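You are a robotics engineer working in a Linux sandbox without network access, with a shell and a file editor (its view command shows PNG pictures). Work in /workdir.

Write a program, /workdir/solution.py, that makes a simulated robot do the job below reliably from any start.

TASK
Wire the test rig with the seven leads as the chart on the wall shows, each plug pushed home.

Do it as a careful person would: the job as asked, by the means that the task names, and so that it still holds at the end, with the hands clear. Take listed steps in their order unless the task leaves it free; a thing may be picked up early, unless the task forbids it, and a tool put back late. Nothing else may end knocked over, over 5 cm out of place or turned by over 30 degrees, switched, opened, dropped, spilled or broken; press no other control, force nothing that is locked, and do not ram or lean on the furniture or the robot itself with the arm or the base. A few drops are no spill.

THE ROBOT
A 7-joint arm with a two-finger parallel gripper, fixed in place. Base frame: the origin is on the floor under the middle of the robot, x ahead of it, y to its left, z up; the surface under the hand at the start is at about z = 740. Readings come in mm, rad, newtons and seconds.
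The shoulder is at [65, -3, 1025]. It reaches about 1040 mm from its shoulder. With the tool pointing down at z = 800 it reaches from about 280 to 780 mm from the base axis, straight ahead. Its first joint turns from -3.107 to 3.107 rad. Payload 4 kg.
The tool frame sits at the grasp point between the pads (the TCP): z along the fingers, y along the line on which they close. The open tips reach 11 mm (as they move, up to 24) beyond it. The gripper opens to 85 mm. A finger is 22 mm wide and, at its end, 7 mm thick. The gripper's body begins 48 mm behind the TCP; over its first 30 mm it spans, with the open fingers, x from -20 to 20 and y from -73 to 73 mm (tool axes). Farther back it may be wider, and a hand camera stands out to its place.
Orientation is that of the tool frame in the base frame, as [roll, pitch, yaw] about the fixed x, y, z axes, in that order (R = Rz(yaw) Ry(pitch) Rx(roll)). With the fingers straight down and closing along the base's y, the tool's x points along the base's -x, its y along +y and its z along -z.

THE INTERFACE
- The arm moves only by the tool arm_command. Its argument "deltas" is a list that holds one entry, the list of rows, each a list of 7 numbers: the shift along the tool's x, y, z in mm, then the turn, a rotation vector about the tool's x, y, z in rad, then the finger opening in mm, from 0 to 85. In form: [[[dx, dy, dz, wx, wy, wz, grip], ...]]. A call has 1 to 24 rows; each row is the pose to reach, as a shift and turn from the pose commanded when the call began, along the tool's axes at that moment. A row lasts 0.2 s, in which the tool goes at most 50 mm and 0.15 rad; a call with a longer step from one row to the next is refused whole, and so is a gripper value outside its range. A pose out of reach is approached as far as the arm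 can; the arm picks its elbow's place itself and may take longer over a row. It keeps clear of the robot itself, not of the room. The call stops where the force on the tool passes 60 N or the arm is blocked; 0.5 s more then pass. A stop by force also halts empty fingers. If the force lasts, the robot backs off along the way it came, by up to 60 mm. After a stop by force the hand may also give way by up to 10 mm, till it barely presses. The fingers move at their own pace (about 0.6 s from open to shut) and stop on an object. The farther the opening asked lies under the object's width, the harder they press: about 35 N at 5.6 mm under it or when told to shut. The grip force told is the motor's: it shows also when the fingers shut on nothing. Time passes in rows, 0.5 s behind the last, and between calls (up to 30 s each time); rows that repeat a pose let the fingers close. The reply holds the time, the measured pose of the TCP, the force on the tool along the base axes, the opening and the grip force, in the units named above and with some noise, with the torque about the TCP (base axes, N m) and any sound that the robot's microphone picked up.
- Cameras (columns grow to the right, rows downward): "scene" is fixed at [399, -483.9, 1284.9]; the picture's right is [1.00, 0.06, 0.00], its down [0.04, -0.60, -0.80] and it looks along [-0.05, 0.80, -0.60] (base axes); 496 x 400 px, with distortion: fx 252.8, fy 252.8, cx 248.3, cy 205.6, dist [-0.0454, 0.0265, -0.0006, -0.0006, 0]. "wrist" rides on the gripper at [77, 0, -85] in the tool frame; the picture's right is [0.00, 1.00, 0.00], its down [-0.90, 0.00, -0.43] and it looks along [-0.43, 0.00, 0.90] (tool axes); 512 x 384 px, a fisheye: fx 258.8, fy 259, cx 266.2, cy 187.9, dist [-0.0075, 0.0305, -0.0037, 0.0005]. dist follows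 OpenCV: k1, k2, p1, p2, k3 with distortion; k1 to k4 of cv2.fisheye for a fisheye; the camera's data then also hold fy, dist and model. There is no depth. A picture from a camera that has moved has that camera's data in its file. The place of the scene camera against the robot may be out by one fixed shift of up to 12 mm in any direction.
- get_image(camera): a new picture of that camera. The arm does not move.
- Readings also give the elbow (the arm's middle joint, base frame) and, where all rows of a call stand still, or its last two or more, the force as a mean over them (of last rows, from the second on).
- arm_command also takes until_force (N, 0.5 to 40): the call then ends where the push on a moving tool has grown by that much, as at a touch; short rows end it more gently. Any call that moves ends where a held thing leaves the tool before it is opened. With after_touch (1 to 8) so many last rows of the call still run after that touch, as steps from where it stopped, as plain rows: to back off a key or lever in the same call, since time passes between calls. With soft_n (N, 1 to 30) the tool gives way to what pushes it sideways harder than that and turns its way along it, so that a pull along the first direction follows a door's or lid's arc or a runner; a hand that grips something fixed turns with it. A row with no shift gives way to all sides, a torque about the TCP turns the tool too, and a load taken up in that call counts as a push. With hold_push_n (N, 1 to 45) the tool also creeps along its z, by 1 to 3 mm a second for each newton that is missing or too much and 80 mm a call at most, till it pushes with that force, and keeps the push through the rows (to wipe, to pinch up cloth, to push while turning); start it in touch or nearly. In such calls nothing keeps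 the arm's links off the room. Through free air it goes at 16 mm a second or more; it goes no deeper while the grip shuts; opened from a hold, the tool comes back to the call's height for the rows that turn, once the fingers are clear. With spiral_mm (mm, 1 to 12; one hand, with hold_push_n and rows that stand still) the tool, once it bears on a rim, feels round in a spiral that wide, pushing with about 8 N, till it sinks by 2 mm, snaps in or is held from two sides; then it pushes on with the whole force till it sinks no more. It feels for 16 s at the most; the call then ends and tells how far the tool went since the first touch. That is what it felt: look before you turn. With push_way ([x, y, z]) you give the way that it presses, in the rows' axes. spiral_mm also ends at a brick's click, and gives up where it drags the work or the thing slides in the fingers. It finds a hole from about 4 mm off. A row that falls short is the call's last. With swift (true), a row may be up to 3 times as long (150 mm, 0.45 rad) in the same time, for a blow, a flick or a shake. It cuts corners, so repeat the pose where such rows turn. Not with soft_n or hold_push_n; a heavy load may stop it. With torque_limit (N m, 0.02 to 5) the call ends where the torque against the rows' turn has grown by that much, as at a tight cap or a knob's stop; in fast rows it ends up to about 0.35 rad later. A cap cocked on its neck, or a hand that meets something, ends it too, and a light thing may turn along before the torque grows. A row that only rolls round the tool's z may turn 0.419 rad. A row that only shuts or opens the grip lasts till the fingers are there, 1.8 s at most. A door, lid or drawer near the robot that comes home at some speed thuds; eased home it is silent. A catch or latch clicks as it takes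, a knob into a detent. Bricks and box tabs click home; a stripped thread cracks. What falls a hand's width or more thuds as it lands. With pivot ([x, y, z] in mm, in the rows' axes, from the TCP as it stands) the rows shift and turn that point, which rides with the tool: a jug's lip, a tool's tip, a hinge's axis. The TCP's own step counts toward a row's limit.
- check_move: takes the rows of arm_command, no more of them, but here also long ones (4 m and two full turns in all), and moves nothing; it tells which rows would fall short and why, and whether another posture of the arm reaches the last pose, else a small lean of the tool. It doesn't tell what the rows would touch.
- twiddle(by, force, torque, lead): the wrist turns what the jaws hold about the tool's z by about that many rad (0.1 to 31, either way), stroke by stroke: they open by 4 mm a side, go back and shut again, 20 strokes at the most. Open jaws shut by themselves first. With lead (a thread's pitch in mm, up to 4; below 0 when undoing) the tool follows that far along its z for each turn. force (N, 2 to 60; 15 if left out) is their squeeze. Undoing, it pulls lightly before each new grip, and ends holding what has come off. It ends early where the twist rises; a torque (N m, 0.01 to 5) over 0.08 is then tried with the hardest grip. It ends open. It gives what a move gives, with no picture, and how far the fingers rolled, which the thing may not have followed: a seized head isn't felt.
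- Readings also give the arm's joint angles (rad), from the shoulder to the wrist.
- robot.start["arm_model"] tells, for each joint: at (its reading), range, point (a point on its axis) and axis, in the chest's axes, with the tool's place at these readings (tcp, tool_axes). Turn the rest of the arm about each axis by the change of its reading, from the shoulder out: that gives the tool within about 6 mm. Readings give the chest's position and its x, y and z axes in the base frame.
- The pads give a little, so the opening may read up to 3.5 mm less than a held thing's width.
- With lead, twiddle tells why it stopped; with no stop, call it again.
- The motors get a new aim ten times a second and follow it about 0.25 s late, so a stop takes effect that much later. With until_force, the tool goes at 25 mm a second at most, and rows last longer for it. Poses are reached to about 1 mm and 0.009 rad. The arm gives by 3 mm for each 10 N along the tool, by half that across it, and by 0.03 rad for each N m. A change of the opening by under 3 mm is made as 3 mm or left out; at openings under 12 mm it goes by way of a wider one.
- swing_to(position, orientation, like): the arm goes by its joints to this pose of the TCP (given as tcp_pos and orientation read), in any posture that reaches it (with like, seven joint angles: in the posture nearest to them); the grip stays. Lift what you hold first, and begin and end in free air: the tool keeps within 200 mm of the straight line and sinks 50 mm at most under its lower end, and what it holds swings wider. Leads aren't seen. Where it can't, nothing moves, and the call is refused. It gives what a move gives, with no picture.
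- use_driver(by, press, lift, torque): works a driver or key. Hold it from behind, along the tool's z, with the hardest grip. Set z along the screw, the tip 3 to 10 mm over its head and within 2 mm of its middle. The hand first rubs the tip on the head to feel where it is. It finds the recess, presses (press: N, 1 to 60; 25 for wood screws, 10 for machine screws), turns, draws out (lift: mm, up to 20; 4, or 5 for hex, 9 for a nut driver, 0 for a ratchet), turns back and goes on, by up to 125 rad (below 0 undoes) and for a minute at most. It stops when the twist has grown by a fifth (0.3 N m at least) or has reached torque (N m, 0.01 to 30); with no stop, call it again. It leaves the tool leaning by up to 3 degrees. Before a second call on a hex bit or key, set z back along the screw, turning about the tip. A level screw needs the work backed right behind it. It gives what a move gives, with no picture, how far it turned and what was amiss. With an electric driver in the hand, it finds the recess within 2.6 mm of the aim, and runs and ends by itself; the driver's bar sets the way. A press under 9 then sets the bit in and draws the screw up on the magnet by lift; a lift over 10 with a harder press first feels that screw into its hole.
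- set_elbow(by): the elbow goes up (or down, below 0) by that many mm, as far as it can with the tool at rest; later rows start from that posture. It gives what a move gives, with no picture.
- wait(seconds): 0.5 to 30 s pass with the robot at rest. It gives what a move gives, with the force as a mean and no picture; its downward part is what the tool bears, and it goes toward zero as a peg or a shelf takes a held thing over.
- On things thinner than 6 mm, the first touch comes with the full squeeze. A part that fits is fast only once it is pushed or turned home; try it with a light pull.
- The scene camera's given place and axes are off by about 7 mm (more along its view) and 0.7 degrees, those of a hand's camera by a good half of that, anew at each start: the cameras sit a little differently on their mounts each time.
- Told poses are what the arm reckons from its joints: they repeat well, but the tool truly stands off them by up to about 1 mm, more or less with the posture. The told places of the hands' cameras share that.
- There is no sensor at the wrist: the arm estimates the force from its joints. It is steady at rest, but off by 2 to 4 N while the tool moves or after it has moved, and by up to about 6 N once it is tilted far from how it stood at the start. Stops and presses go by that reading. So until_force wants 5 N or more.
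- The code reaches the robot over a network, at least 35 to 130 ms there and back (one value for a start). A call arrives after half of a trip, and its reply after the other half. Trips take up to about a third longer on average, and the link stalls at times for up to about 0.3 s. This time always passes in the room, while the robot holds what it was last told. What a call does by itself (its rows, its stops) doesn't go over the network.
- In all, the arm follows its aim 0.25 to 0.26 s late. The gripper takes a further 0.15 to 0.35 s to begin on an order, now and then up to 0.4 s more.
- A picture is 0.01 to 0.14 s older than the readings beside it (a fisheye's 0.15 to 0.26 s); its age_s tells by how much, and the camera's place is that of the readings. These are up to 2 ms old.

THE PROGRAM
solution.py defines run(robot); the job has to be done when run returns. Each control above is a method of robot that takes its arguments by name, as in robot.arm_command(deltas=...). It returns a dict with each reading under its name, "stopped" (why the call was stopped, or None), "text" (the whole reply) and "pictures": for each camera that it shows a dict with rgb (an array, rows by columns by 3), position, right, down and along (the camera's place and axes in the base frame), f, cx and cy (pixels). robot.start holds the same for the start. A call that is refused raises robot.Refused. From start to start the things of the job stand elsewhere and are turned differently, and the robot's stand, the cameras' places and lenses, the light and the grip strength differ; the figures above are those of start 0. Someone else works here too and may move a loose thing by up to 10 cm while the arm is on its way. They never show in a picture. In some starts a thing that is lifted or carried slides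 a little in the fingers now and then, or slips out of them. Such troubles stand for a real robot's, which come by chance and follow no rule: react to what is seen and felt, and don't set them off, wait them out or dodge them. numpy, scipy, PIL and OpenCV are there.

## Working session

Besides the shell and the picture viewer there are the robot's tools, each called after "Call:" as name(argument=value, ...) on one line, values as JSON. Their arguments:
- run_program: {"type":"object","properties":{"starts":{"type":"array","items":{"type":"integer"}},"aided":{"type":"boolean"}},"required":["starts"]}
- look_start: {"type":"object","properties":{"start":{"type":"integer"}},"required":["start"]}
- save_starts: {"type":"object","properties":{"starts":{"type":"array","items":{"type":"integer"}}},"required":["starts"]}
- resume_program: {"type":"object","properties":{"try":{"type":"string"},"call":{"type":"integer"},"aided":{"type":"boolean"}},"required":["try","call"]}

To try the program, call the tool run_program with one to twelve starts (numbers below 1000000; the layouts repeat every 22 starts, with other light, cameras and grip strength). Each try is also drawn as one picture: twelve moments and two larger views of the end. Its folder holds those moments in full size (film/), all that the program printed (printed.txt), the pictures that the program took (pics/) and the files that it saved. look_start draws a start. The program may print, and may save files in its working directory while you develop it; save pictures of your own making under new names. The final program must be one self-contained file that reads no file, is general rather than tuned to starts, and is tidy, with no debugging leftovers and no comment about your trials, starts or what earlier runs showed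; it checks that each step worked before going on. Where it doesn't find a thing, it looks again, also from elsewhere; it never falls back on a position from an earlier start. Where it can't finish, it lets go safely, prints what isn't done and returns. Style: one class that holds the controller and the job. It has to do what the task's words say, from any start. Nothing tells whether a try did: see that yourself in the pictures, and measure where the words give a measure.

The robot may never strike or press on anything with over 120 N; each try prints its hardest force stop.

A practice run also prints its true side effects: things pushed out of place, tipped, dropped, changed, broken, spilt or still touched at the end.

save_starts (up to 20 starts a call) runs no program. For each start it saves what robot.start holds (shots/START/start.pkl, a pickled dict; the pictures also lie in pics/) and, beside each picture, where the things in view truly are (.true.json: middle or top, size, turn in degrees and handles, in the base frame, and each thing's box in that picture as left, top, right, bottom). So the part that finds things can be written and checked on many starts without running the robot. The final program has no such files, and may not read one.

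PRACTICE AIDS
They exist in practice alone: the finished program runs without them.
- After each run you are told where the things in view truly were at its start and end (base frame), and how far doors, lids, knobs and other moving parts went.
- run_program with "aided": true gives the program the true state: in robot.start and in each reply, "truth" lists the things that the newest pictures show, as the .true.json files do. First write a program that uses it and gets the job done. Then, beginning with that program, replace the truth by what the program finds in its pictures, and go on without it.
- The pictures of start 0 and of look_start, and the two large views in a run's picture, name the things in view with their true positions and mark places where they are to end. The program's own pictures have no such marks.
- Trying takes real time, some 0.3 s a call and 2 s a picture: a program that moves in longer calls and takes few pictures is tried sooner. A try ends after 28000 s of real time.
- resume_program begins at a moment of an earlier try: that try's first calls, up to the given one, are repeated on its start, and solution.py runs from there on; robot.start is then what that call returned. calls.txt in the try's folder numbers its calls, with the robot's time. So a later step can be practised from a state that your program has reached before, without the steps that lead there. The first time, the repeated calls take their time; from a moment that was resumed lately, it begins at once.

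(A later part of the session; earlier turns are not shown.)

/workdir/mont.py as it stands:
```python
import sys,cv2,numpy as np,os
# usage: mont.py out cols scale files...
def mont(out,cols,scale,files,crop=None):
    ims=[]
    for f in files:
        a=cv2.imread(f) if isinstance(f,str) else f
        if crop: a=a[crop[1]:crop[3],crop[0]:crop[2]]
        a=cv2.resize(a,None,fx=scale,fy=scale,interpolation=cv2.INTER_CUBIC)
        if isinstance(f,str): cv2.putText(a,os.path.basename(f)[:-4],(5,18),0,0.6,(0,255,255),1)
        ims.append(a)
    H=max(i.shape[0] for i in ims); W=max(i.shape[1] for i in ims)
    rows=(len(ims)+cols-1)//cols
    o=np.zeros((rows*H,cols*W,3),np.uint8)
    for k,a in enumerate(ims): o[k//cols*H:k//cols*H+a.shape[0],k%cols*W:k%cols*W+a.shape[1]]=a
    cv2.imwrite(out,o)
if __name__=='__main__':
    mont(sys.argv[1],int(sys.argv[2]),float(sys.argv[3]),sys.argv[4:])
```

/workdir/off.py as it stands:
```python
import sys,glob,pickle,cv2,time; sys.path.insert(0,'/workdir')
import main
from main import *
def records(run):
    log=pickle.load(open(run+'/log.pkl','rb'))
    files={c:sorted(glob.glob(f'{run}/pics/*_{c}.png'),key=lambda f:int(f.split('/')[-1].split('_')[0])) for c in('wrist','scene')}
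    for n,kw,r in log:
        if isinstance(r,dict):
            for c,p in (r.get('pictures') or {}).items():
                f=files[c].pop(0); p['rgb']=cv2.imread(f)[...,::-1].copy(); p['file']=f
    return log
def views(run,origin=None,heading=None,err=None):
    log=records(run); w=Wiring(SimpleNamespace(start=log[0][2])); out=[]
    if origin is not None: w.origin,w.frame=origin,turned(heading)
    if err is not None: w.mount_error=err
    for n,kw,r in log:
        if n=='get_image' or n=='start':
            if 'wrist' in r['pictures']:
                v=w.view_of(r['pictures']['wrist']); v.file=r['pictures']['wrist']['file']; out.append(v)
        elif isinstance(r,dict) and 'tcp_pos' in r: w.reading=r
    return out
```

Call:
run_program(starts=[0,12,7])

```text
start 0: the program ran to its end; ended at 765 s after 534 calls; force stops 0; side effects: none; picture: runs/011_start0/film.png
truly, at the start (base frame, mm): red power lead middle [156.0, 491.0, 743.0]; red power plug middle [207.0, 598.0, 746.0], turned -38.0 degrees; red power plug middle [244.0, 564.0, 747.0], turned -36.0 degrees; yellow network lead middle [245.0, 503.0, 744.0]; yellow network plug middle [341.0, 569.0, 747.0], turned -67.0 degrees; yellow network plug middle [359.0, 525.0, 747.0], turned -67.0 degrees; red power lead middle [344.0, 332.0, 744.0]; red power plug middle [403.0, 434.0, 746.0], turned -38.0 degrees; red power plug middle [429.0, 405.0, 746.0], turned -39.0 degrees; blue usb lead middle [364.0, 279.0, 744.0]; blue usb plug middle [461.0, 341.0, 746.0], turned -66.0 degrees; blue usb plug middle [477.0, 298.0, 746.0], turned -71.0 degrees; black video lead middle [524.0, 197.0, 743.0]; black video plug middle [576.0, 300.0, 746.0], turned -38.0 degrees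; black video plug middle [614.0, 270.0, 746.0], turned -38.0 degrees; green audio lead middle [613.0, 134.0, 742.0]
truly, at the end (base frame, mm): red power lead middle [264.0, 530.0, 761.0]; red power plug middle [295.0, 652.0, 780.0], turned -45.0 degrees; red power plug middle [385.0, 562.0, 780.0], turned -45.0 degrees; yellow network lead middle [335.0, 473.0, 762.0]; yellow network plug middle [331.0, 618.0, 780.0], turned -44.0 degrees; yellow network plug middle [480.0, 469.0, 780.0], turned -46.0 degrees; red power lead middle [408.0, 391.0, 761.0]; red power plug middle [423.0, 524.0, 780.0], turned -45.0 degrees; red power plug middle [513.0, 435.0, 780.0], turned -44.0 degrees; blue usb lead middle [513.0, 297.0, 767.0]; blue usb plug middle [546.0, 400.0, 780.0], turned -46.0 degrees; blue usb plug middle [659.0, 287.0, 779.0], turned -46.0 degrees; black video lead middle [562.0, 236.0, 760.0]; black video plug middle [581.0, 366.0, 780.0], turned -45.0 degrees; black video plug middle [693.0, 253.0, 779.0], turned -46.0 degrees; green audio lead middle [625.0, 184.0, 763.0]
18.0 
520   push (0, -5) 22.5 2.5 [ 28.  -1. -14.] 18.0 
522   push (0, -5) 28.5 2.5 [ 28.  -2. -16.] 18.0 
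523   push (0, -5) 34.5 2.5 [ 29.  -1. -17.] 18.0 
524   push (0, -5) 40.5 11.5 [ 29.  -2. -16.] 18.0 heard: snap
532 survey 1 gre(-42,-249,2,1.4) gre(-46,-201,6,1.4) bla(-199,-319,-20,1.4) bla(-182,-274,-20,1.4)
532 == socket 8 green tilt 15
534 plug [ -59.3 -200.1] -7 [4.0, 0.0, 26.0, 2.28, 2.28]
537 tug [ -51. -204.] pinch [-117. -201.  -12.   10.] goal [ -96. -219.]
544 pinched 1.2
553 survey 1 gre(-42,-249,6,1.4) gre(-70,-204,-2,1.4) bla(-198,-319,-20,1.4) bla(-181,-275,-20,1.3)
553 == socket 12 green tilt 35
555 plug [ -43.2 -249.1] 4 [4.0, 0.0, 26.0, 0.0, 0.0]
560 gripped 12.0 35.1 [ 8.3  0.  33.8]
566   push (0, 0) 16.0 12.4 [ 8. -2. -3.] 12.0 heard: snap
573 survey 1 gre(-64,-205,23,1.4)
573 == socket 8 green tilt 15
575 plug [ -66.4 -206. ] 23 [14.0, 0.0, 17.0, 0.25, 0.44]
579 gripped 12.0 34.8 [22.5  0.  33.2]
587   push (0, 0) 16.0 8.1 [15. -0. -6.] 12.0 
588   push (0, 0) 22.0 9.0 [23. -1. -8.] 12.0 
590   push (0, 0) 28.0 9.4 [ 27.  -2. -12.] 12.0 
591   push (0, 0) 34.0 13.3 [ 27.  -2. -11.] 12.0 heard: snap
615 survey 7 bla(-180,-288,-11,0.9) bla(-179,-266,-18,0.8)
615 == socket 11 black tilt 15
619 plug [-178.4 -267. ] -17 [14.0, 4.5, 35.0, 2.31, 2.46]
626 tug [-178. -267.] pinch [-213. -257.  -16.   10.] goal [-168. -232.]
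632 pinched 4.0
641 survey 1 bla(-186,-291,-6,1.4) bla(-170,-233,-2,1.2)
641 == socket 13 black tilt 35
643 plug [-187.9 -291.1] -8 [4.0, 0.0, 35.0, 0.0, 0.0]
648 gripped 20.8 34.6 [ 9.6  0.  33.3]
656   push (0, 0) 10.5 4.1 [14. -5. -3.] 20.8 
657   push (0, 0) 16.5 7.9 [16. -6. -4.] 20.8 heard: snap
666 survey 2 bla(-154,-243,54,1.3)
666 == socket 11 black tilt 15
670 plug [-154.3 -238.8] 62 [4.0, 4.5, 35.0, 0.09, 0.13]
674 gripped 21.2 34.7 [13.6  0.  29.7]
682   push (0, 0) 10.5 -3.4 [23. -4. -7.] 21.2 
686   push (0, 2.5) 10.5 -3.2 [24. -4. -7.] 21.2 
691   push (0, -2.5) 10.5 0.8 [17. -4. -5.] 20.8 
696   push (2.5, 0) 10.5 -3.1 [23. -3. -6.] 20.8 
700   push (-2.5, 0) 10.5 -3.0 [23. -4. -6.] 20.8 
705   push (0, -5) 10.5 0.7 [18. -3. -7.] 20.8 
709   push (0, 5) 10.5 -3.1 [22. -3. -5.] 20.8 
723 survey 1 bla(-159,-249,75,1.1)
723 == socket 11 black tilt 15
727 plug [-159.  -248.7] 71 [9.0, 0.0, 35.0, 0.02, 0.07]
731 gripped 21.2 35.0 [17.7 -0.  32. ]
739   push (0, 0) 10.5 3.2 [16. -1. -5.] 21.2 
741   push (0, 0) 16.5 7.7 [16. -3. -7.] 21.2 heard: snap
seated [0, 1, 2, 3, 4, 5, 6, 7, 8, 9, 10, 11, 12, 13]

start 12: the program ran to its end; ended at 574 s after 396 calls; force stops 0; side effects: none; picture: runs/011_start12/film.png
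truly, at the start (base frame, mm): red power lead middle [56.0, 626.0, 743.0]; red power plug middle [163.0, 669.0, 746.0], turned -80.0 degrees; red power plug middle [172.0, 622.0, 746.0], turned -80.0 degrees; yellow network lead middle [198.0, 557.0, 743.0]; yellow network plug middle [264.0, 653.0, 747.0], turned -46.0 degrees; yellow network plug middle [297.0, 619.0, 747.0], turned -46.0 degrees; red power lead middle [264.0, 410.0, 743.0]; red power plug middle [307.0, 518.0, 746.0], turned -34.0 degrees; red power plug middle [347.0, 491.0, 746.0], turned -34.0 degrees; blue usb lead middle [403.0, 318.0, 743.0]; blue usb plug middle [433.0, 429.0, 746.0], turned -27.0 degrees; blue usb plug middle [476.0, 407.0, 746.0], turned -27.0 degrees; black video lead middle [514.0, 258.0, 743.0]; black video plug middle [571.0, 358.0, 746.0], turned -42.0 degrees; black video plug middle [607.0, 326.0, 746.0], turned -42.0 degrees; green audio lead middle [583.0, 151.0, 748.0]
truly, at the end (base frame, mm): red power lead middle [189.0, 605.0, 761.0]; red power plug middle [225.0, 722.0, 780.0], turned -45.0 degrees; red power plug middle [314.0, 633.0, 780.0], turned -45.0 degrees; yellow network lead middle [267.0, 541.0, 765.0]; yellow network plug middle [261.0, 689.0, 780.0], turned -44.0 degrees; yellow network plug middle [409.0, 540.0, 780.0], turned -46.0 degrees; red power lead middle [320.0, 473.0, 760.0]; red power plug middle [352.0, 595.0, 780.0], turned -45.0 degrees; red power plug middle [442.0, 505.0, 780.0], turned -45.0 degrees; blue usb lead middle [457.0, 340.0, 763.0]; blue usb plug middle [476.0, 471.0, 780.0], turned -44.0 degrees; blue usb plug middle [588.0, 358.0, 780.0], turned -46.0 degrees; black video lead middle [534.0, 311.0, 772.0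]; black video plug middle [510.0, 435.0, 780.0], turned -42.0 degrees; black video plug middle [623.0, 324.0, 780.0], turned -45.0 degrees; green audio lead middle [555.0, 267.0, 766.0]
6.5 4.8 [20. -2. -9.] 18.0 
377   push (0, 0) 22.5 6.0 [ 27.  -3. -12.] 18.0 
379   push (0, 0) 28.5 8.1 [ 28.  -2. -12.] 18.0 heard: snap
386 survey 1 blu(-72,10,36,1.5)
386 == socket 6 blue tilt 15
389 plug [-73.3   9.4] 37 [4.0, 0.0, 32.0, 0.08, 0.08]
394 gripped 18.0 34.8 [13.9 -0.  29.5]
401   push (0, 0) 10.5 3.1 [14. -1. -5.] 18.0 
402   push (0, 0) 16.5 7.0 [21.  1. -8.] 18.0 heard: snap
410 survey 1 bla(-142,-302,-36,1.5) bla(-170,-337,-39,1.3)
410 == socket 13 black tilt 35
413 plug [-170.4 -337.1] -36 [4.0, 0.0, 35.0, 0.02, 0.02]
418 gripped 20.9 34.5 [10.  -0.  33.5]
426   push (0, 0) 10.5 3.8 [13. -4. -4.] 21.2 
427   push (0, 0) 16.5 7.9 [16. -4. -4.] 21.2 heard: snap
434 survey 1 bla(-38,-294,15,1.4)
434 == socket 11 black tilt 35
437 plug [ -38.9 -294.3] 15 [9.0, 4.5, 35.0, 0.16, 0.25]
440 halted [ -59. -317.  780.] stopped in row 1: the force on the tool changed by as much as was asked; the commanded pose now lies on the row's line, as far along as the tool got []
445 tug [ -38. -294.] pinch [ -96. -309.   14.   25.] goal [ -98. -324.]
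456 survey 1 bla(-37,-294,15,1.4)
456 == socket 11 black tilt 35
458 plug [ -38.5 -294.8] 15 [9.0, 4.5, 35.0, 0.16, 0.25]
461 halted [ -57. -314.  780.] stopped in row 1: the force on the tool changed by as much as was asked; the commanded pose now lies on the row's line, as far along as the tool got []
467 tug [ -36. -294.] pinch [ -88. -308.   15.   25.] goal [ -96. -319.]
477 survey 1 bla(-35,-294,15,1.4)
477 == socket 11 black tilt 35
480 plug [ -37.7 -294.3] 14 [9.0, 4.5, 35.0, 0.16, 0.26]
483 halted [ -58. -314.  781.] stopped in row 1: the force on the tool changed by as much as was asked; the commanded pose now lies on the row's line, as far along as the tool got []
486 halted [ -93. -317.  829.] stopped in row 3: the held thing left the tool; the commanded pose is now the measured one []
488 tug [ -36. -295.] pinch [ -88. -309.   13.   25.] goal [ -96. -320.]
497 pinched 4.1
506 survey 1 bla(-105,-252,57,1.3)
506 == socket 11 black tilt 15
510 plug [-106.7 -250.6] 53 [4.0, 0.0, 26.0, 5.79, 5.88]
513 tug [-106. -251.] pinch [-126. -281.   55.   10.] goal [-131. -276.]
521 pinched 4.1
531 survey 1 bla(-152,-226,72,1.4)
531 == socket 11 black tilt 15
535 plug [-151.  -225.2] 69 [14.0, 4.5, 35.0, 0.07, 0.21]
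540 gripped 21.2 34.9 [23.3  0.  33.1]
548   push (0, 0) 10.5 2.8 [16. -3. -6.] 21.2 
550   push (0, 0) 16.5 7.6 [16. -4. -7.] 21.2 heard: snap
seated [0, 1, 2, 3, 4, 5, 6, 7, 8, 9, 10, 11, 12, 13]

start 7: the program ran to its end; ended at 555 s after 358 calls; force stops 1, the hardest at 62 N; side effects: none; picture: runs/011_start7/film.png
truly, at the start (base frame, mm): red power lead middle [453.0, 166.0, 745.0]; red power plug middle [541.0, 239.0, 746.0], turned -64.0 degrees; red power plug middle [562.0, 196.0, 746.0], turned -64.0 degrees; yellow network lead middle [359.0, 223.0, 743.0]; yellow network plug middle [471.0, 190.0, 747.0], turned -118.0 degrees; yellow network plug middle [449.0, 148.0, 747.0], turned -118.0 degrees; red power lead middle [426.0, -11.0, 748.0]; red power plug middle [528.0, 46.0, 746.0], turned -82.0 degrees; red power plug middle [534.0, -2.0, 746.0], turned -82.0 degrees; blue usb lead middle [360.0, 36.0, 743.0]; blue usb plug middle [465.0, -11.0, 746.0], turned -126.0 degrees; blue usb plug middle [437.0, -49.0, 746.0], turned -126.0 degrees; black video lead middle [393.0, -211.0, 743.0]; black video plug middle [496.0, -162.0, 746.0], turned -76.0 degrees; black video plug middle [510.0, -207.0, 746.0], turned -76.0 degrees; green audio lead middle [367.0, -282.0, 742.0]
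truly, at the end (base frame, mm): red power lead middle [464.0, 240.0, 760.0]; red power plug middle [570.0, 302.0, 780.0], turned -90.0 degrees; red power plug middle [569.0, 176.0, 780.0], turned -92.0 degrees; yellow network lead middle [472.0, 148.0, 762.0]; yellow network plug middle [571.0, 253.0, 780.0], turned -90.0 degrees; yellow network plug middle [571.0, 43.0, 780.0], turned -90.0 degrees; red power lead middle [475.0, 21.0, 763.0]; red power plug middle [569.0, 122.0, 780.0], turned -89.0 degrees; red power plug middle [570.0, -5.0, 780.0], turned -90.0 degrees; blue usb lead middle [466.0, -119.0, 760.0]; blue usb plug middle [569.0, -53.0, 780.0], turned -91.0 degrees; blue usb plug middle [569.0, -213.0, 780.0], turned -91.0 degrees; black video lead middle [464.0, -189.0, 762.0]; black video plug middle [569.0, -103.0, 780.0], turned -86.0 degrees; black video plug middle [569.0, -261.0, 780.0], turned -90.0 degrees; green audio lead middle [472.0, -264.0, 766.0]
gripped 12.9 44.9 [14.   0.  29.5]
347   push (0, 0) 11.0 3.6 [14. -1. -7.] 12.9 
348   push (0, 0) 17.0 8.5 [16. -0. -8.] 12.9 heard: snap
359 survey 2 yel(-115,255,-26,1.5) yel(-138,214,-26,1.5) gre(-102,-193,9,1.4) gre(-104,-238,0,1.4) bla(-86,-342,11,1.5) bla(-96,-296,11,1.5)
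359 == socket 4 yellow tilt 15
364 plug [-139.   213.1] -27 [4.0, 2.5, 25.0, 0.22, 0.29]
368 gripped 15.9 45.0 [13.5  0.  28.8]
376   push (0, 0) 14.0 7.7 [13.  1. -5.] 15.9 
378   push (0, 0) 20.0 10.8 [17.  1. -6.] 15.9 heard: snap
385 survey 1 yel(-90,252,45,1.4)
385 == socket 1 yellow tilt 15
388 plug [-91.3 251.6] 49 [4.0, 4.5, 30.0, 0.12, 0.16]
393 halted [-92. 249. 779.] stopped in row 3: the force on the tool passed its limit at 62 N (the readings are from after the stop); the commanded pose is now the measured one []
393 gripped 2.2 45.2 [ 7.8 -0.  35.6]
400 tug [-91. 252.] pinch [-123.  215.   47.   10.] goal [-106.  287.]
407 pinched 4.1
417 survey 1 yel(-133,318,63,1.5)
417 == socket 1 yellow tilt 15
421 plug [-133.4  317.2] 63 [4.0, 0.0, 30.0, 0.0, 0.0]
425 gripped 15.9 44.7 [14.9  0.  28.7]
434   push (0, 0) 14.0 7.1 [11. -1. -4.] 15.9 
435   push (0, 0) 20.0 10.6 [17.  2. -8.] 15.9 heard: snap
443 survey 1 gre(-104,-194,9,1.4) gre(-104,-240,0,1.4) bla(-86,-342,9,1.5) bla(-95,-296,9,1.5)
443 == socket 13 black tilt 35
446 plug [ -86.  -343.5] 10 [4.0, 0.0, 35.0, 0.0, 0.0]
450 gripped 21.1 45.0 [10.9  0.  33.5]
457   push (0, 0) 10.5 2.8 [10. -1. -5.] 21.1 
459   push (0, 0) 16.5 4.3 [17. -5. -8.] 21.1 
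460   push (0, 0) 22.5 8.4 [20. -6. -8.] 21.1 heard: snap
467 survey 1 bla(-62,-272,29,1.5)
467 == socket 11 black tilt 15
470 plug [ -61.3 -271.9] 31 [4.0, 0.0, 35.0, 0.02, 0.02]
474 gripped 21.1 44.5 [15.2  0.  29.4]
481   push (0, 0) 10.5 4.0 [10. -2. -3.] 21.1 
483   push (0, 0) 16.5 8.6 [12. -0. -4.] 21.1 heard: snap
489 survey 1 gre(-103,-193,9,1.4) gre(-103,-239,0,1.4)
489 == socket 8 green tilt 15
492 plug [-105.3 -194.1] 9 [9.0, -4.5, 26.0, 0.23, 0.32]
496 gripped 11.8 44.7 [19.9 -0.  33. ]
504   push (0, 0) 16.0 9.0 [10. -1. -3.] 11.8 
505   push (0, 0) 22.0 12.6 [13. -1. -3.] 11.8 
506   push (0, 0) 28.0 14.1 [21. -2. -6.] 11.8 heard: snap
513 survey 1 gre(-100,-237,-39,1.4)
513 == socket 12 green tilt 35
517 plug [-101.5 -236.7] -38 [4.0, 0.0, 26.0, 0.02, 0.02]
521 gripped 11.8 44.6 [10.7 -0.  33.5]
529   push (0, 0) 16.0 7.7 [ 9. -5. -4.] 11.8 
530   push (0, 0) 22.0 11.8 [14. -5. -5.] 11.8 heard: snap
seated [0, 1, 2, 3, 4, 5, 6, 7, 8, 9, 10, 11, 12, 13]
```

```bash
cd /workdir; cut -c1-170 runs/011_start0/printed.txt | head -128
```

```text
39 rig [-0.  -0.5 -0.9] [1 4 5 6 6 5 4 5 5 4 5 5 3 3] 0.2
66 survey 3 red(-115,390,9,1.5) red(-93,135,6,1.5) red(-112,340,9,1.5) red(-95,96,6,1.5) yel(-60,231,-24,1.5) yel(-42,275,-23,1.5) blu(-117,28,-20,1.5) blu(-137,-13,-26,1
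66 pairs red [15, 170, 198]
66 pairs black [68, 157, 157]
66 == socket 3 red tilt 15
71 plug [-93.1 135.3] 7 [4.0, 0.0, 27.0, 0.09, 0.09]
76 gripped 12.8 35.1 [13.8 -0.  29.5]
83   push (0, 0) 11.0 5.7 [10.  2. -5.] 12.8 
84   push (0, 0) 17.0 9.1 [14.  1. -5.] 12.8 heard: snap
93 survey 2 red(-113,340,11,1.5) red(-54,81,-11,1.5) red(-114,390,9,1.5)
93 pairs red [22, 148, 177]
93 == socket 5 red tilt 15
96 plug [-54.5  82.2] -12 [4.0, 0.0, 27.0, 0.05, 0.05]
101 gripped 12.8 34.2 [13.6 -0.  29.2]
108   push (0, 0) 11.0 6.3 [11. -0. -2.] 12.8 
109   push (0, 0) 17.0 8.8 [17.  0. -4.] 12.8 heard: snap
122 survey 3 red(-112,340,9,1.5) red(-114,390,9,1.5) yel(-60,231,-24,1.5) yel(-42,275,-23,1.5) blu(-106,23,-54,1.5) blu(-138,-9,-50,1.5) gre(-45,-201,2,1.4) gre(-41,-249,
122 pairs black [67, 156, 157]
122 == socket 4 yellow tilt 15
126 plug [-61.5 231.3] -23 [4.0, 0.0, 30.0, 0.08, 0.08]
131 gripped 16.0 35.0 [13.8  0.  29.4]
138   push (0, 0) 14.0 8.0 [11. -1. -4.] 16.0 
140   push (0, 0) 20.0 11.4 [16. -1. -6.] 16.0 heard: snap
147 survey 1 yel(-23,270,27,1.5)
147 == socket 1 yellow tilt 15
150 plug [-24.2 270.1] 28 [14.0, 2.5, 25.0, 0.41, 0.59]
155 gripped 16.0 35.1 [23.6  0.  31.2]
162   push (0, 0) 14.0 8.6 [11.  2. -6.] 16.0 
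164   push (0, 0) 20.0 11.7 [16.  2. -8.] 16.0 heard: snap
176 survey 3 red(-127,369,47,1.5) red(-95,306,47,1.3) blu(-138,-9,-50,1.5) blu(-107,24,-50,1.5) gre(-42,-249,2,1.4) gre(-45,-201,6,1.4) bla(-65,-82,11,1.5) bla(-59,-129,2
176 pairs black [68, 155, 156]
176 == socket 0 red tilt 15
181 plug [-128.3  368.7] 45 [4.0, 0.0, 27.0, 0.01, 0.01]
185 gripped 12.8 34.2 [13.6  0.  29.5]
193   push (0, 0) 11.0 3.5 [14.  2. -6.] 12.8 
194   push (0, 0) 17.0 8.2 [18.  4. -6.] 12.8 heard: snap
202 survey 1 red(-94,305,50,1.4)
202 == socket 2 red tilt 15
205 plug [-94.  303.2] 50 [4.0, 0.0, 27.0, 1.54, 1.54]
209 tug [-95. 303.] pinch [-185.  241.  -35.   10.] goal [-135.  303.]
216 pinched 3.2
228 survey 1 red(-157,248,-36,1.2)
228 == socket 2 red tilt 15
231 plug [-157.1  247.6] -36 [14.0, 0.0, 18.0, 3.31, 3.5]
235 tug [-158.  248.] pinch [-187.  269.  -38.   10.] goal [-168.  283.]
242 pinched 2.8
251 survey 1 red(-168,264,-36,1.4)
251 == socket 2 red tilt 15
254 plug [-168.4  263.6] -36 [4.0, 0.0, 27.0, 0.04, 0.04]
258 gripped 12.8 34.6 [13.2 -0.  29.6]
266   push (0, 0) 11.0 4.2 [11.  2. -3.] 12.8 
267   push (0, 0) 17.0 8.7 [14.  2. -5.] 12.8 heard: snap
277 survey 2 blu(-107,23,-54,1.5) blu(-138,-10,-50,1.5) gre(-40,-249,2,1.4) gre(-45,-201,6,1.4) bla(-64,-82,11,1.5) bla(-59,-129,2,1.5) bla(-181,-274,-20,1.4) bla(-198,-3
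277 pairs black [69, 155, 155]
277 == socket 10 black tilt 15
281 plug [ -59.3 -129.4] 9 [4.0, 0.0, 35.0, 0.06, 0.06]
285 gripped 21.2 35.2 [13.7  0.  30.4]
292   push (0, 0) 10.5 3.8 [12. -3. -6.] 21.2 
293   push (0, 0) 16.5 8.3 [15. -3. -5.] 21.2 heard: snap
302 survey 2 bla(-61,-84,29,1.5) bla(-181,-274,-20,1.4) bla(-198,-319,-18,1.3)
302 pairs black [72, 78, 80]
302 == socket 7 black tilt 15
306 plug [-61.5 -83.8] 30 [4.0, 0.0, 35.0, 0.03, 0.03]
310 gripped 21.2 34.5 [13.8 -0.  30.2]
317   push (0, 0) 10.5 3.4 [13. -0. -4.] 21.2 
318   push (0, 0) 16.5 8.2 [17. -1. -6.] 21.2 heard: snap
328 survey 2 blu(-107,24,-50,1.5) blu(-138,-9,-50,1.5) gre(-45,-201,2,1.4) gre(-42,-249,2,1.4) bla(-182,-274,-20,1.4) bla(-199,-319,-20,1.4)
328 == socket 6 blue tilt 15
332 plug [-107.3   23.7] -54 [4.0, 2.5, 27.0, 0.65, 0.73]
336 gripped 18.0 34.7 [13.5  0.  29.8]
344   push (0, 0) 10.5 4.9 [13.  0. -3.] 18.0 
345   push (0, 0) 16.5 7.5 [17. -0. -5.] 18.0 heard: snap
352 survey 1 blu(-117,-67,-56,1.4)
352 == socket 9 blue tilt 15
355 plug [-118.4  -66.1] -54 [4.0, 2.5, 27.0, 2.59, 2.66]
359 tug [-119.  -66.] pinch [-139.  -37.  -57.   10.] goal [-99. -96.]
367 pinched 3.2
377 survey 1 blu(-112,-113,-39,1.5)
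377 == socket 9 blue tilt 15
380 plug [-113.  -111.4] -40 [4.0, 2.5, 27.0, 0.32, 0.39]
384 gripped 18.0 34.8 [14.4  0.  30.2]
391   push (0, 0) 10.5 2.8 [16. -3. -7.] 18.0 
393   push (0, 0) 16.5 3.7 [ 26.  -4. -10.] 18.0 
394   push (0, 0) 22.5 3.7 [ 29.  -4. -14.] 18.0 
396   push (0, 0) 28.5 3.8 [ 29.  -4. -15.] 18.0 
397   push (0, 0) 34.5 3.9 [ 29.  -3. -17.] 18.0 
398   push (0, 0) 40.5 3.8 [ 29.  -2. -18.] 18.0 
400 halted [ -23. -150.  807.] stopped in row 4: the arm was blocked; the commanded pose is now the measured one []
400   push (0, 0) 46.5 4.3 [ 29.  -1. -17.] 18.0 
404   push (0, 2.5) 10.5 2.6 [14. -2. -3.] 18.0 
406   push (0, 2.5) 16.5 4.5 [22. -3. -5.] 18.0 
407   push (0, 2.5) 22.5 4.7 [26. -3. -8.] 18.0 
408   push (0, 2.5) 28.5 4.6 [ 28.  -3. -10.] 18.0 
410   push (0, 2.5) 34.5 4.6 [ 28.  -2. -12.] 18.0 
411   push (0, 2.5) 40.5 4.8 [ 28.  -2. -13.] 18.0 
413 halted [ -22. -150.  807.] stopped in row 4: the arm was blocked; the commanded pose is now the measured one []
413   push (0, 2.5) 46.5 5.0 [ 28.  -0. -16.] 18.0 
417   push (0, -2.5) 10.5 0.3 [19. -3. -8.] 18.0 
421   push (2.5, 0) 10.5 0.3 [20. -3. -7.] 18.0 
426   push (-2.5, 0) 10.5 0.4 [20. -3. -5.] 18.0 
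430   push (0, -5) 10.5 0.4 [19. -3. -7.] 18.0 
434   push (0, 5) 10.5 0.3 [18. -2. -5.] 18.0 
446 survey 1 blu(-128,-102,-45,1.5)
446 == socket 9 blue tilt 15
449 plug [-128.9 -100.8] -45 [4.0, 4.5, 32.0, 0.2, 0.25]
454 gripped 18.0 35.3 [13.2  0.  30.1]
461   push (0, 0) 10.5 2.7 [17. -3. -7.] 18.0 
463   push (0, 0) 16.5 3.7 [ 25.  -4. -10.] 18.0 
464   push (0, 0) 22.5 4.9 [ 28.  -4. -12.] 18.0 
465   push (0, 0) 28.5 5.0 [ 28.  -3. -14.] 18.0 
467   push (0, 0) 34.5 5.1 [ 29.  -3. -16.] 18.0 
468   push (0, 0) 40.5 5.2 [ 29.  -1. -16.] 18.0 
470 halted [ -21. -150.  807.] stopped in row 4: the arm was blocked; the commanded pose is now the measured one []
470   push (0, 0) 46.5 5.4 [ 29.  -3. -18.] 18.0 
474   push (0, 2.5) 10.5 4.0 [10. -2. -0.] 18.0 
476   push (0, 2.5) 16.5 4.6 [21. -4. -5.] 18.0 
477   push (0, 2.5) 22.5 5.1 [26. -4. -8.] 18.0 
478   push (0, 2.5) 28.5 5.1 [27. -4. -9.] 18.0 
480   push (0, 2.5) 34.5 5.4 [ 27.  -2. -10.] 18.0 
481   push (0, 2.5) 40.5 5.5 [ 29.  -2. -13.] 18.0 
483 halted [ -20. -150.  807.] stopped in row 4: the arm was blocked; the commanded pose is now the measured one []
483   push (0, 2.5) 46.5 5.7 [ 29.  -1. -14.] 18.0 
487   push (0, -2.5) 10.5 4.3 [13. -1. -7.] 18.0 
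489   push (0, -2.5) 16.5 5.7 [ 22.  -4. -10.] 18.0 
490   push (0, -2.5) 22.5 5.9 [ 27.  -4. -14.] 18.0 
492   push (0, -2.5) 28.5 5.9 [ 28.  -3. -14.] 18.0 
493   push (0, -2.5) 34.5 6.0 [ 28.  -3. -16.] 18.0 
494   push (0, -2.5) 40.5 6.1 [ 29.  -2. -16.] 18.0 
```

View /workdir/runs/011_start0/film.png

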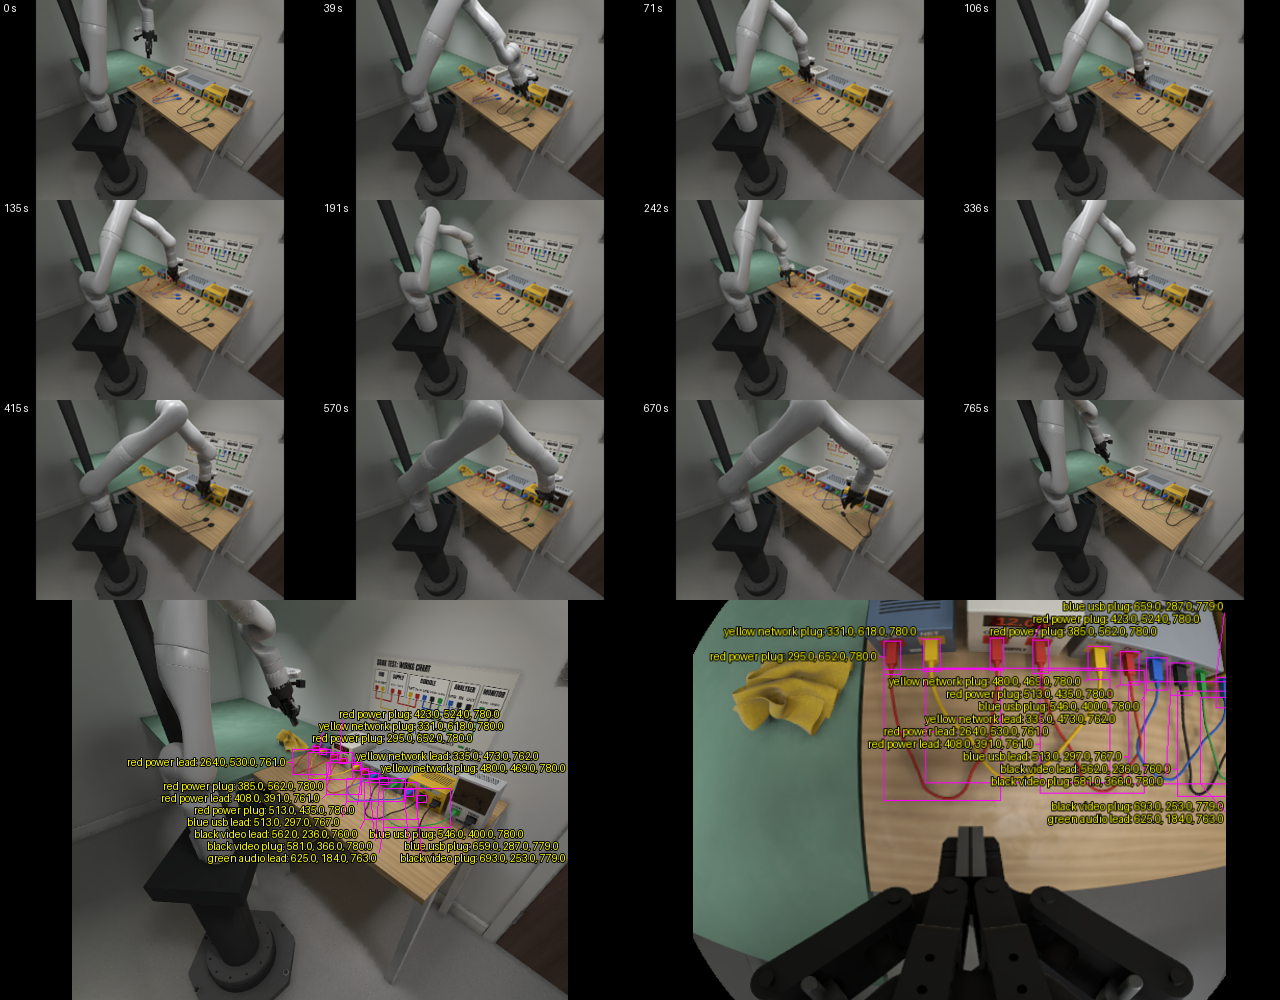

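```bash
cd /workdir && cat > pushes.py <<'E'
import sys,re
for run in sys.argv[1:]:
    out={}; cur=None
    for l in open(run+'/printed.txt'):
        m=re.search(r'== socket (\d+) (\w+) tilt (\w+)',l)
        if m: cur=int(m[1]); prev=None; tilt=m[3]
        m=re.search(r'push (\(.*?\) )?(\S+) (\S+) \[\s*(\S+)\s+(\S+)\s+(\S+)\]',l)
        if m:
            load=float(m[4]); out.setdefault(cur,[]).append((m[1],load,'snap' in l))
    s=''
    for k in sorted(out):
        o=out[k]; offs=len([1 for a,b in zip(o,[(None,)]+o) if a[0]!=b[0]])
        s+='%d:%s%d-%d%s '%(k,'rybkg'['ryrryrbkgbkkgk'.replace('k','k')[k] and 'rybkg'.index('ryrryrbkgbkkgk'[k])],o[-2][1] if len(o)>1 and o[-2][0]==o[-1][0] else 0,o[-1][1],'*'*(offs-1))
    print(run[5:],s)
E
python3 pushes.py runs/011_start*; cat kin.py; python3 - <<'E'
import pickle,numpy as np
np.set_printoptions(linewidth=200,suppress=True,precision=3)
log=pickle.load(open('/workdir/runs/011_start0/log.pkl','rb'))
for i,(n,kw,r) in enumerate(log):
    if 'time' in r and 387<r['time']<401: print(i-1,r['time'],r['tcp_pos'],np.array(r['orientation']),np.array(r['joint angles']),r.get('mean force'),r['torque'])
E
```

```text
011_start0 0:r14-18 1:y11-16 2:r11-14 3:r10-14 4:y11-16 5:r11-17 6:b13-17 7:k13-17 8:g27-27 9:b29-29************ 10:k12-15 11:k16-16******* 12:g0-8 13:k14-16 
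011_start12 0:r28-27 1:y13-17 2:r11-15 3:r13-14 4:y13-17 5:r9-14 6:b14-21 7:k13-17 8:g22-26 9:b27-28 10:k10-13 11:k16-16 12:g0-9 13:k13-16 
011_start7 0:r12-15 1:y11-17 2:r26-24 3:r14-16 4:y13-17 5:r16-17 6:b16-24 7:k12-12 8:g13-21 9:b18-23 10:k17-21 11:k10-12 12:g9-14 13:k17-20 
import numpy as np, pickle
from scipy.spatial.transform import Rotation as Rot
UP=np.array([0,0,1.])
def hand(psi,tilt):
    f=np.array([np.cos(psi),np.sin(psi),0]); 
    z=np.sin(tilt)*f-np.cos(tilt)*UP; x=np.cos(tilt)*f+np.sin(tilt)*UP
    return np.column_stack([x,np.cross(z,x),z])
def handA(psi,tilt):
    return hand(psi,tilt)@np.diag([-1,-1,1.])
S=pickle.load(open('/workdir/shots/0/start.pkl','rb'))
M=S['arm_model']; CH=np.array(S['chest position'])
AT=np.array(M['at']); PT=np.array(M['point'])+CH; AX=np.array(M['axis']); AX/=np.linalg.norm(AX,axis=1)[:,None]
RNG=np.array(M['range']); T0=np.array(M['tcp'])+CH; R0=np.array(M['tool_axes']).T
def fk(q):
    R=np.eye(3); t=np.zeros(3); ps=[]; ax=[]
    for i in range(7):
        ps.append(R@PT[i]+t); ax.append(R@AX[i])
        Ri=Rot.from_rotvec(AX[i]*(q[i]-AT[i])).as_matrix()
        t=R@(PT[i]-Ri@PT[i])+t; R=R@Ri
    return R@T0+t,R@R0,np.array(ps),np.array(ax)
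if __name__=='__main__':
    p,R,ps,ax=fk(np.zeros(7)); print(p.round(1),R.round(2),ps.round(1),ax.round(3),sep='\n')
    p,R,ps,ax=fk([0.089, 0.675, 0.122, 2.41, 0.087, -0.73, -0.112]); print(p,Rot.from_matrix(R).as_euler('xyz'),ps.round())
    p,R,ps,ax=fk([0,0.5,0,2.5307,0,0,0]); print(np.linalg.norm(ps[5]-ps[1]))
261 387.7 [631.1, 259.7, 825.5] [-3.138 -0.264  0.782] [ 0.119  0.866 -0.468  1.407  0.386  0.709  0.124] [0.72, -0.8, -0.41] [0.08, 0.08, -0.15]
263 389.4 [644.7, 273.0, 805.6] [-3.138 -0.264  0.782] [ 0.152  0.925 -0.45   1.346  0.394  0.707  0.117] [0.96, -0.72, -0.2] [0.17, -0.07, -0.01]
264 391.4 [651.4, 279.7, 806.7] [ 3.141 -0.248  0.785] [ 0.173  0.948 -0.447  1.283  0.391  0.759  0.124] [-12.4, -9.61, 6.33] [-0.02, -0.05, -0.05]
265 392.8 [652.3, 280.5, 806.9] [-3.14  -0.237  0.787] [ 0.178  0.955 -0.447  1.262  0.389  0.784  0.127] [-20.02, -16.0, 9.4] [0.14, 0.17, -0.01]
266 394.1 [652.6, 280.8, 807.2] [-3.14  -0.222  0.787] [ 0.176  0.967 -0.466  1.237  0.414  0.819  0.113] [-22.61, -18.08, 13.39] [-0.07, 0.07, 0.03]
267 395.5 [653.0, 281.1, 807.8] [-3.138 -0.204  0.785] [ 0.183  0.976 -0.466  1.211  0.412  0.85   0.115] [-22.12, -18.75, 15.04] [-0.19, 0.11, -0.02]
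268 396.9 [653.4, 281.4, 808.1] [-3.136 -0.19   0.784] [ 0.19   0.984 -0.466  1.187  0.41   0.881  0.117] [-21.66, -19.24, 16.42] [-0.13, 0.1, 0.09]
269 398.3 [653.7, 281.7, 807.7] [-3.136 -0.173  0.784] [ 0.199  0.995 -0.464  1.157  0.408  0.915  0.119] [-20.88, -19.61, 17.44] [-0.2, 0.14, 0.06]
270 400.1 [654.5, 282.3, 806.8] [-3.133 -0.155  0.784] [ 0.208  1.002 -0.456  1.133  0.398  0.944  0.127] [-20.49, -20.49, 17.27] [0.33, 0.21, 0.1]
```

```bash
cd /workdir && cat > brief.py <<'E'
import sys,re
for run in sys.argv[1:]:
    print('#####',run); line=''
    for l in open(run+'/printed.txt'):
        l=l.rstrip(); t,_,r=l.partition(' '); r=r.strip()
        if r.startswith('survey'):
            print(line); w=r.split(); line=t+' sv'+w[1]+(' LOW '+' '.join(x for x in w[2:] if float(x[-4:-1])<1.15) if any(float(x[-4:-1])<1.15 for x in w[2:]) else '')
        elif r.startswith('pairs'): line+=' '+r[6:9]+re.sub(r'.*\[(\d+), (\d+).*',r'[\1/\2]',r)
        elif r.startswith('=='): w=r.split(); line+=' S%s %s t%s'%(w[2],w[3][:3],w[5])
        elif r.startswith('plug '): 
            m=re.match(r'plug \[\s*(\S+)\s+(\S+)\s*\] (\S+) (.*)',r); g=eval(m[4]); line+=' (%d,%d,%s)'%(float(m[1]),float(m[2]),m[3])+(' b%d/%d/%.1f'%(g[0],g[2],g[3]) if g else ' nogrip')
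        elif r.startswith('gripped'): line+=' w'+r.split()[1]
        elif r.startswith('push'):
            m=re.search(r'push (\(.*?\)) (\S+) (\S+) \[\s*(\S+)\s+(\S+)\s+(\S+)\]',r)
            line+=' %s%s@%d%s'%('' if m[1]=='(0, 0)' else m[1].replace(' ',''),m[3],float(m[4]),'!' if 'snap' in r else '')
        else: line+=' | '+(l if not t.isdigit() else r)[:90]
    print(line)
E
python3 brief.py runs/011_start12 runs/011_start7
```

```text
##### runs/011_start12
 | rig [-0.4 -1.2 -0.9] [2 4 5 6 7 5 3 5 5 5 6 5 4 3] 0.27
67 sv3 red[28/166] bla[12/114] S5 red t15 (-92,116,11) b4/27/0.0 w12.8 6.2@9 8.6@14!
92 sv1 red[81/255] S3 red t15 (-98,163,35) b4/27/0.0 w13.3 4.2@13 8.9@14!
122 sv3 LOW bla(-171,-339,-36,1.1) bla[12/114] S4 yel t15 (-38,241,-2) b4/30/0.0 w15.9 8.0@13 11.6@17!
148 sv1 S1 yel t15 (-50,259,36) b4/30/0.0 w15.9 8.6@13 11.5@17!
178 sv3 LOW bla(-171,-338,-36,1.1) bla[12/114] S0 red t15 (-96,371,-36) b4/27/0.0 w13.3 1.3@19 1.4@28 9.4@27!
206 sv1 S2 red t15 (-88,283,-37) b4/27/0.0 | tug [-86. 282.] pinch [-119.  308.  -39.   10.] goal [-96. 232.] | pinched 3.2
234 sv1 S2 red t15 (-91,242,-37) b4/27/0.0 w12.8 5.6@11 8.9@15!
261 sv2 LOW bla(-173,-338,-39,1.1) bla[12/114] S12 gre t35 (-53,-286,13) b4/26/0.0 w11.9 11.7@9!
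282 sv1 S8 gre t15 (-64,-238,13) b4/26/0.0 w11.9 8.3@12 9.5@22 13.6@26!
310 sv2 bla[11/109] S7 bla t15 (-27,-137,2) b4/35/0.0 w21.2 3.0@13 8.3@17!
334 sv1 bla[77/167] S10 bla t15 (-24,-183,-13) b4/35/0.0 w21.2 4.7@10 9.3@13!
360 sv2 S9 blu t15 (-60,-34,20) b4/32/0.2 w18.0 3.2@13 4.8@20 6.0@27 8.1@28!
386 sv1 S6 blu t15 (-73,9,37) b4/32/0.1 w18.0 3.1@14 7.0@21!
410 sv1 S13 bla t35 (-170,-337,-36) b4/35/0.0 w20.9 3.8@13 7.9@16!
434 sv1 S11 bla t35 (-38,-294,15) b9/35/0.2 | halted [ -59. -317.  780.] stopped in row 1: the force on the tool changed by as much as w | tug [ -38. -294.] pinch [ -96. -309.   14.   25.] goal [ -98. -324.]
456 sv1 S11 bla t35 (-38,-294,15) b9/35/0.2 | halted [ -57. -314.  780.] stopped in row 1: the force on the tool changed by as much as w | tug [ -36. -294.] pinch [ -88. -308.   15.   25.] goal [ -96. -319.]
477 sv1 S11 bla t35 (-37,-294,14) b9/35/0.2 | halted [ -58. -314.  781.] stopped in row 1: the force on the tool changed by as much as w | halted [ -93. -317.  829.] stopped in row 3: the held thing left the tool; the commanded p | tug [ -36. -295.] pinch [ -88. -309.   13.   25.] goal [ -96. -320.] | pinched 4.1
506 sv1 S11 bla t15 (-106,-250,53) b4/26/5.8 | tug [-106. -251.] pinch [-126. -281.   55.   10.] goal [-131. -276.] | pinched 4.1
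531 sv1 S11 bla t15 (-151,-225,69) b14/35/0.1 w21.2 2.8@16 7.6@16! | seated [0, 1, 2, 3, 4, 5, 6, 7, 8, 9, 10, 11, 12, 13]
##### runs/011_start7
 | rig [ 0.7  2.1 -5.2] [2 4 5 6 6 6 4 5 5 4 6 5 4 3] 0.14
95 sv3 red[11/112] bla[8/130] S2 red t15 (-22,258,25) b4/27/0.1 w13.3 1.3@16 1.4@26 9.8@24!
130 sv2 red[14/119] S0 red t15 (-44,301,20) b4/27/0.0 w12.9 3.7@12 8.2@15!
160 sv3 bla[9/128] S10 bla t15 (-74,-144,13) b4/35/0.0 w20.7 3.6@11 7.1@17 8.8@21!
188 sv2 bla[15/93] S7 bla t15 (-72,-89,37) b4/35/0.0 w20.7 4.2@12 9.4@12!
219 sv3 S6 blu t15 (-119,51,-37) b14/27/0.3 w18.1 2.4@12 6.0@16 7.3@24!
245 sv1 S9 blu t15 (-104,-65,-46) b4/23/1.0 | tug [-104.  -65.] pinch [-129.  -39.  -46.   10.] goal [ -99. -100.] | pinched 3.3
275 sv1 S9 blu t15 (-99,-125,-38) b4/32/0.0 w18.1 2.9@12 6.0@18 8.4@23!
310 sv3 S5 red t15 (-53,64,22) b4/27/0.0 w12.9 1.8@16 9.4@17!
333 sv1 S3 red t15 (-60,114,25) b4/27/0.0 w12.9 3.6@14 8.5@16!
359 sv2 S4 yel t15 (-139,213,-27) b4/25/0.2 w15.9 7.7@13 10.8@17!
385 sv1 S1 yel t15 (-91,251,49) b4/30/0.1 | halted [-92. 249. 779.] stopped in row 3: the force on the tool passed its limit at 62 N ( w2.2 | tug [-91. 252.] pinch [-123.  215.   47.   10.] goal [-106.  287.] | pinched 4.1
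417 sv1 S1 yel t15 (-133,317,63) b4/30/0.0 w15.9 7.1@11 10.6@17!
443 sv1 S13 bla t35 (-86,-343,10) b4/35/0.0 w21.1 2.8@10 4.3@17 8.4@20!
467 sv1 S11 bla t15 (-61,-271,31) b4/35/0.0 w21.1 4.0@10 8.6@12!
489 sv1 S8 gre t15 (-105,-194,9) b9/26/0.2 w11.8 9.0@10 12.6@13 14.1@21!
513 sv1 S12 gre t35 (-101,-236,-38) b4/26/0.0 w11.8 7.7@9 11.8@14! | seated [0, 1, 2, 3, 4, 5, 6, 7, 8, 9, 10, 11, 12, 13]
```

```bash
cd /workdir && cat > pics.py <<'E'
# pics.py run t0 t1 [run t0 t1 ...]: montage of wrist pictures between robot times
from off import *
from mont import mont
ims=[]; a=sys.argv[1:]; scale=1.0; cols=4
if a[0][0]=='x': scale=float(a.pop(0)[1:]); cols=int(2000/(512*scale))
for run,t0,t1 in zip(a[::3],a[1::3],a[2::3]):
    t=0
    for i,(n,kw,r) in enumerate(records(glob.glob('runs/'+run)[0])):
        if isinstance(r,dict) and 'time' in r: t=r['time']
        if n=='get_image' and float(t0)<=t<=float(t1):
            im=r['pictures']['wrist']['rgb'][...,::-1].copy(); cv2.putText(im,'%s t%d c%d'%(run[-7:],t,i-1),(60,375),0,0.5,(0,255,255)); ims.append(im)
mont('v/a.png',cols,scale,ims); print(len(ims))
E
cat > calls.py <<'E'
import pickle,sys,numpy as np
from scipy.spatial.transform import Rotation
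np.set_printoptions(linewidth=200,suppress=True,precision=1)
log=pickle.load(open('runs/'+sys.argv[1]+'/log.pkl','rb'))
for i,(n,kw,r) in enumerate(log):
    if isinstance(r,str): print(i-1,n,r); continue
    if 'time' in r and float(sys.argv[2])<=r['time']<=float(sys.argv[3]) and 'state' in r:
        o,F=np.array(r['state']['origin']),np.array(r['state']['frame'])
        print(i-1,n[:5],len(kw.get('deltas',[[]])[0]),r['time'],(r['tcp_pos']-o)@F,'F',np.array(r.get('mean force',r['contact_force']))@F,'T',(np.array(r['torque'])@F).round(2).tolist(),r['width'],(r['stopped'] or '')[:40],np.array(r['joint angles']) if len(sys.argv)>4 else '')
E
python3 pics.py 011_start7 387 417 011_start12 434 450; python3 calls.py 011_start7 387 396;python3 calls.py 011_start12 436 455
```

```text
9
233 arm_c 9 388.2 [-107.4  235.3  839.3] F [0.5 0.3 1.1] T [-0.26, 0.18, -0.16] 30.0  
235 arm_c 3 389.6 [-101.5  247.5  786.4] F [0.2 0.2 0.5] T [-0.04, 0.02, 0.04] 30.0  
236 arm_c 1 390.8 [-96.7 250.3 773.2] F [ 2.7 -1.3  2.5] T [0.27, 0.07, -0.04] 30.0  
237 arm_c 4 393.0 [-92.4 249.4 779.1] F [ 2.8 -1.4  5. ] T [0.02, -0.05, -0.14] 2.2 stopped in row 3: the force on the tool  
239 arm_c 4 394.9 [-93.9 249.4 778.7] F [-1.2  0.6  0.8] T [-0.15, 0.18, -0.08] 30.3  
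295 arm_c 7 437.0 [ -88.8 -307.4  824.8] F [-1.   1.   0.6] T [-0.19, -0.08, -0.09] 34.8  
297 arm_c 3 438.4 [ -67.  -304.6  787. ] F [-6.6 -2.8  8.5] T [-0.37, -0.25, -0.28] 36.8  
298 arm_c 1 440.1 [ -58.6 -316.8  780.1] F [-4.  -2.7  4.2] T [-0.18, -0.23, -0.22] 37.7 stopped in row 1: the force on the tool  
299 arm_c 4 441.5 [ -58.8 -316.6  780.3] F [-3.3 -3.3  4.1] T [-0.13, -0.13, -0.15] 37.7  
300 arm_c 3 442.7 [-100.9 -322.   838.5] F [-1.1  2.8  1.3] T [-0.35, -0.06, -0.29] 33.9  
301 arm_c 6 445.4 [-148.8 -303.8  976.5] F [-0.2  2.   1.5] T [-0.34, -0.07, -0.11] 0.0  
303 arm_c 5 447.8 [-134.  -315.   832.8] F [-1.3  1.7 -0.1] T [-0.3, -0.18, -0.08] 18.0  
305 arm_c 3 449.1 [-110.7 -308.9  778.6] F [0.8 0.7 0.4] T [0.03, -0.08, 0.07] 18.0  
306 arm_c 1 450.4 [-104.3 -308.5  767.1] F [-3.6  1.1  5.5] T [-0.18, -0.17, -0.05] 18.0  
307 arm_c 4 451.8 [-104.3 -308.5  767.1] F [-3.4  1.   5.3] T [-0.18, -0.16, -0.04] 17.7  
308 arm_c 3 453.0 [-134.4 -314.9  833. ] F [0.3 1.3 0.4] T [-0.14, 0.07, 0.05] 18.0  
```

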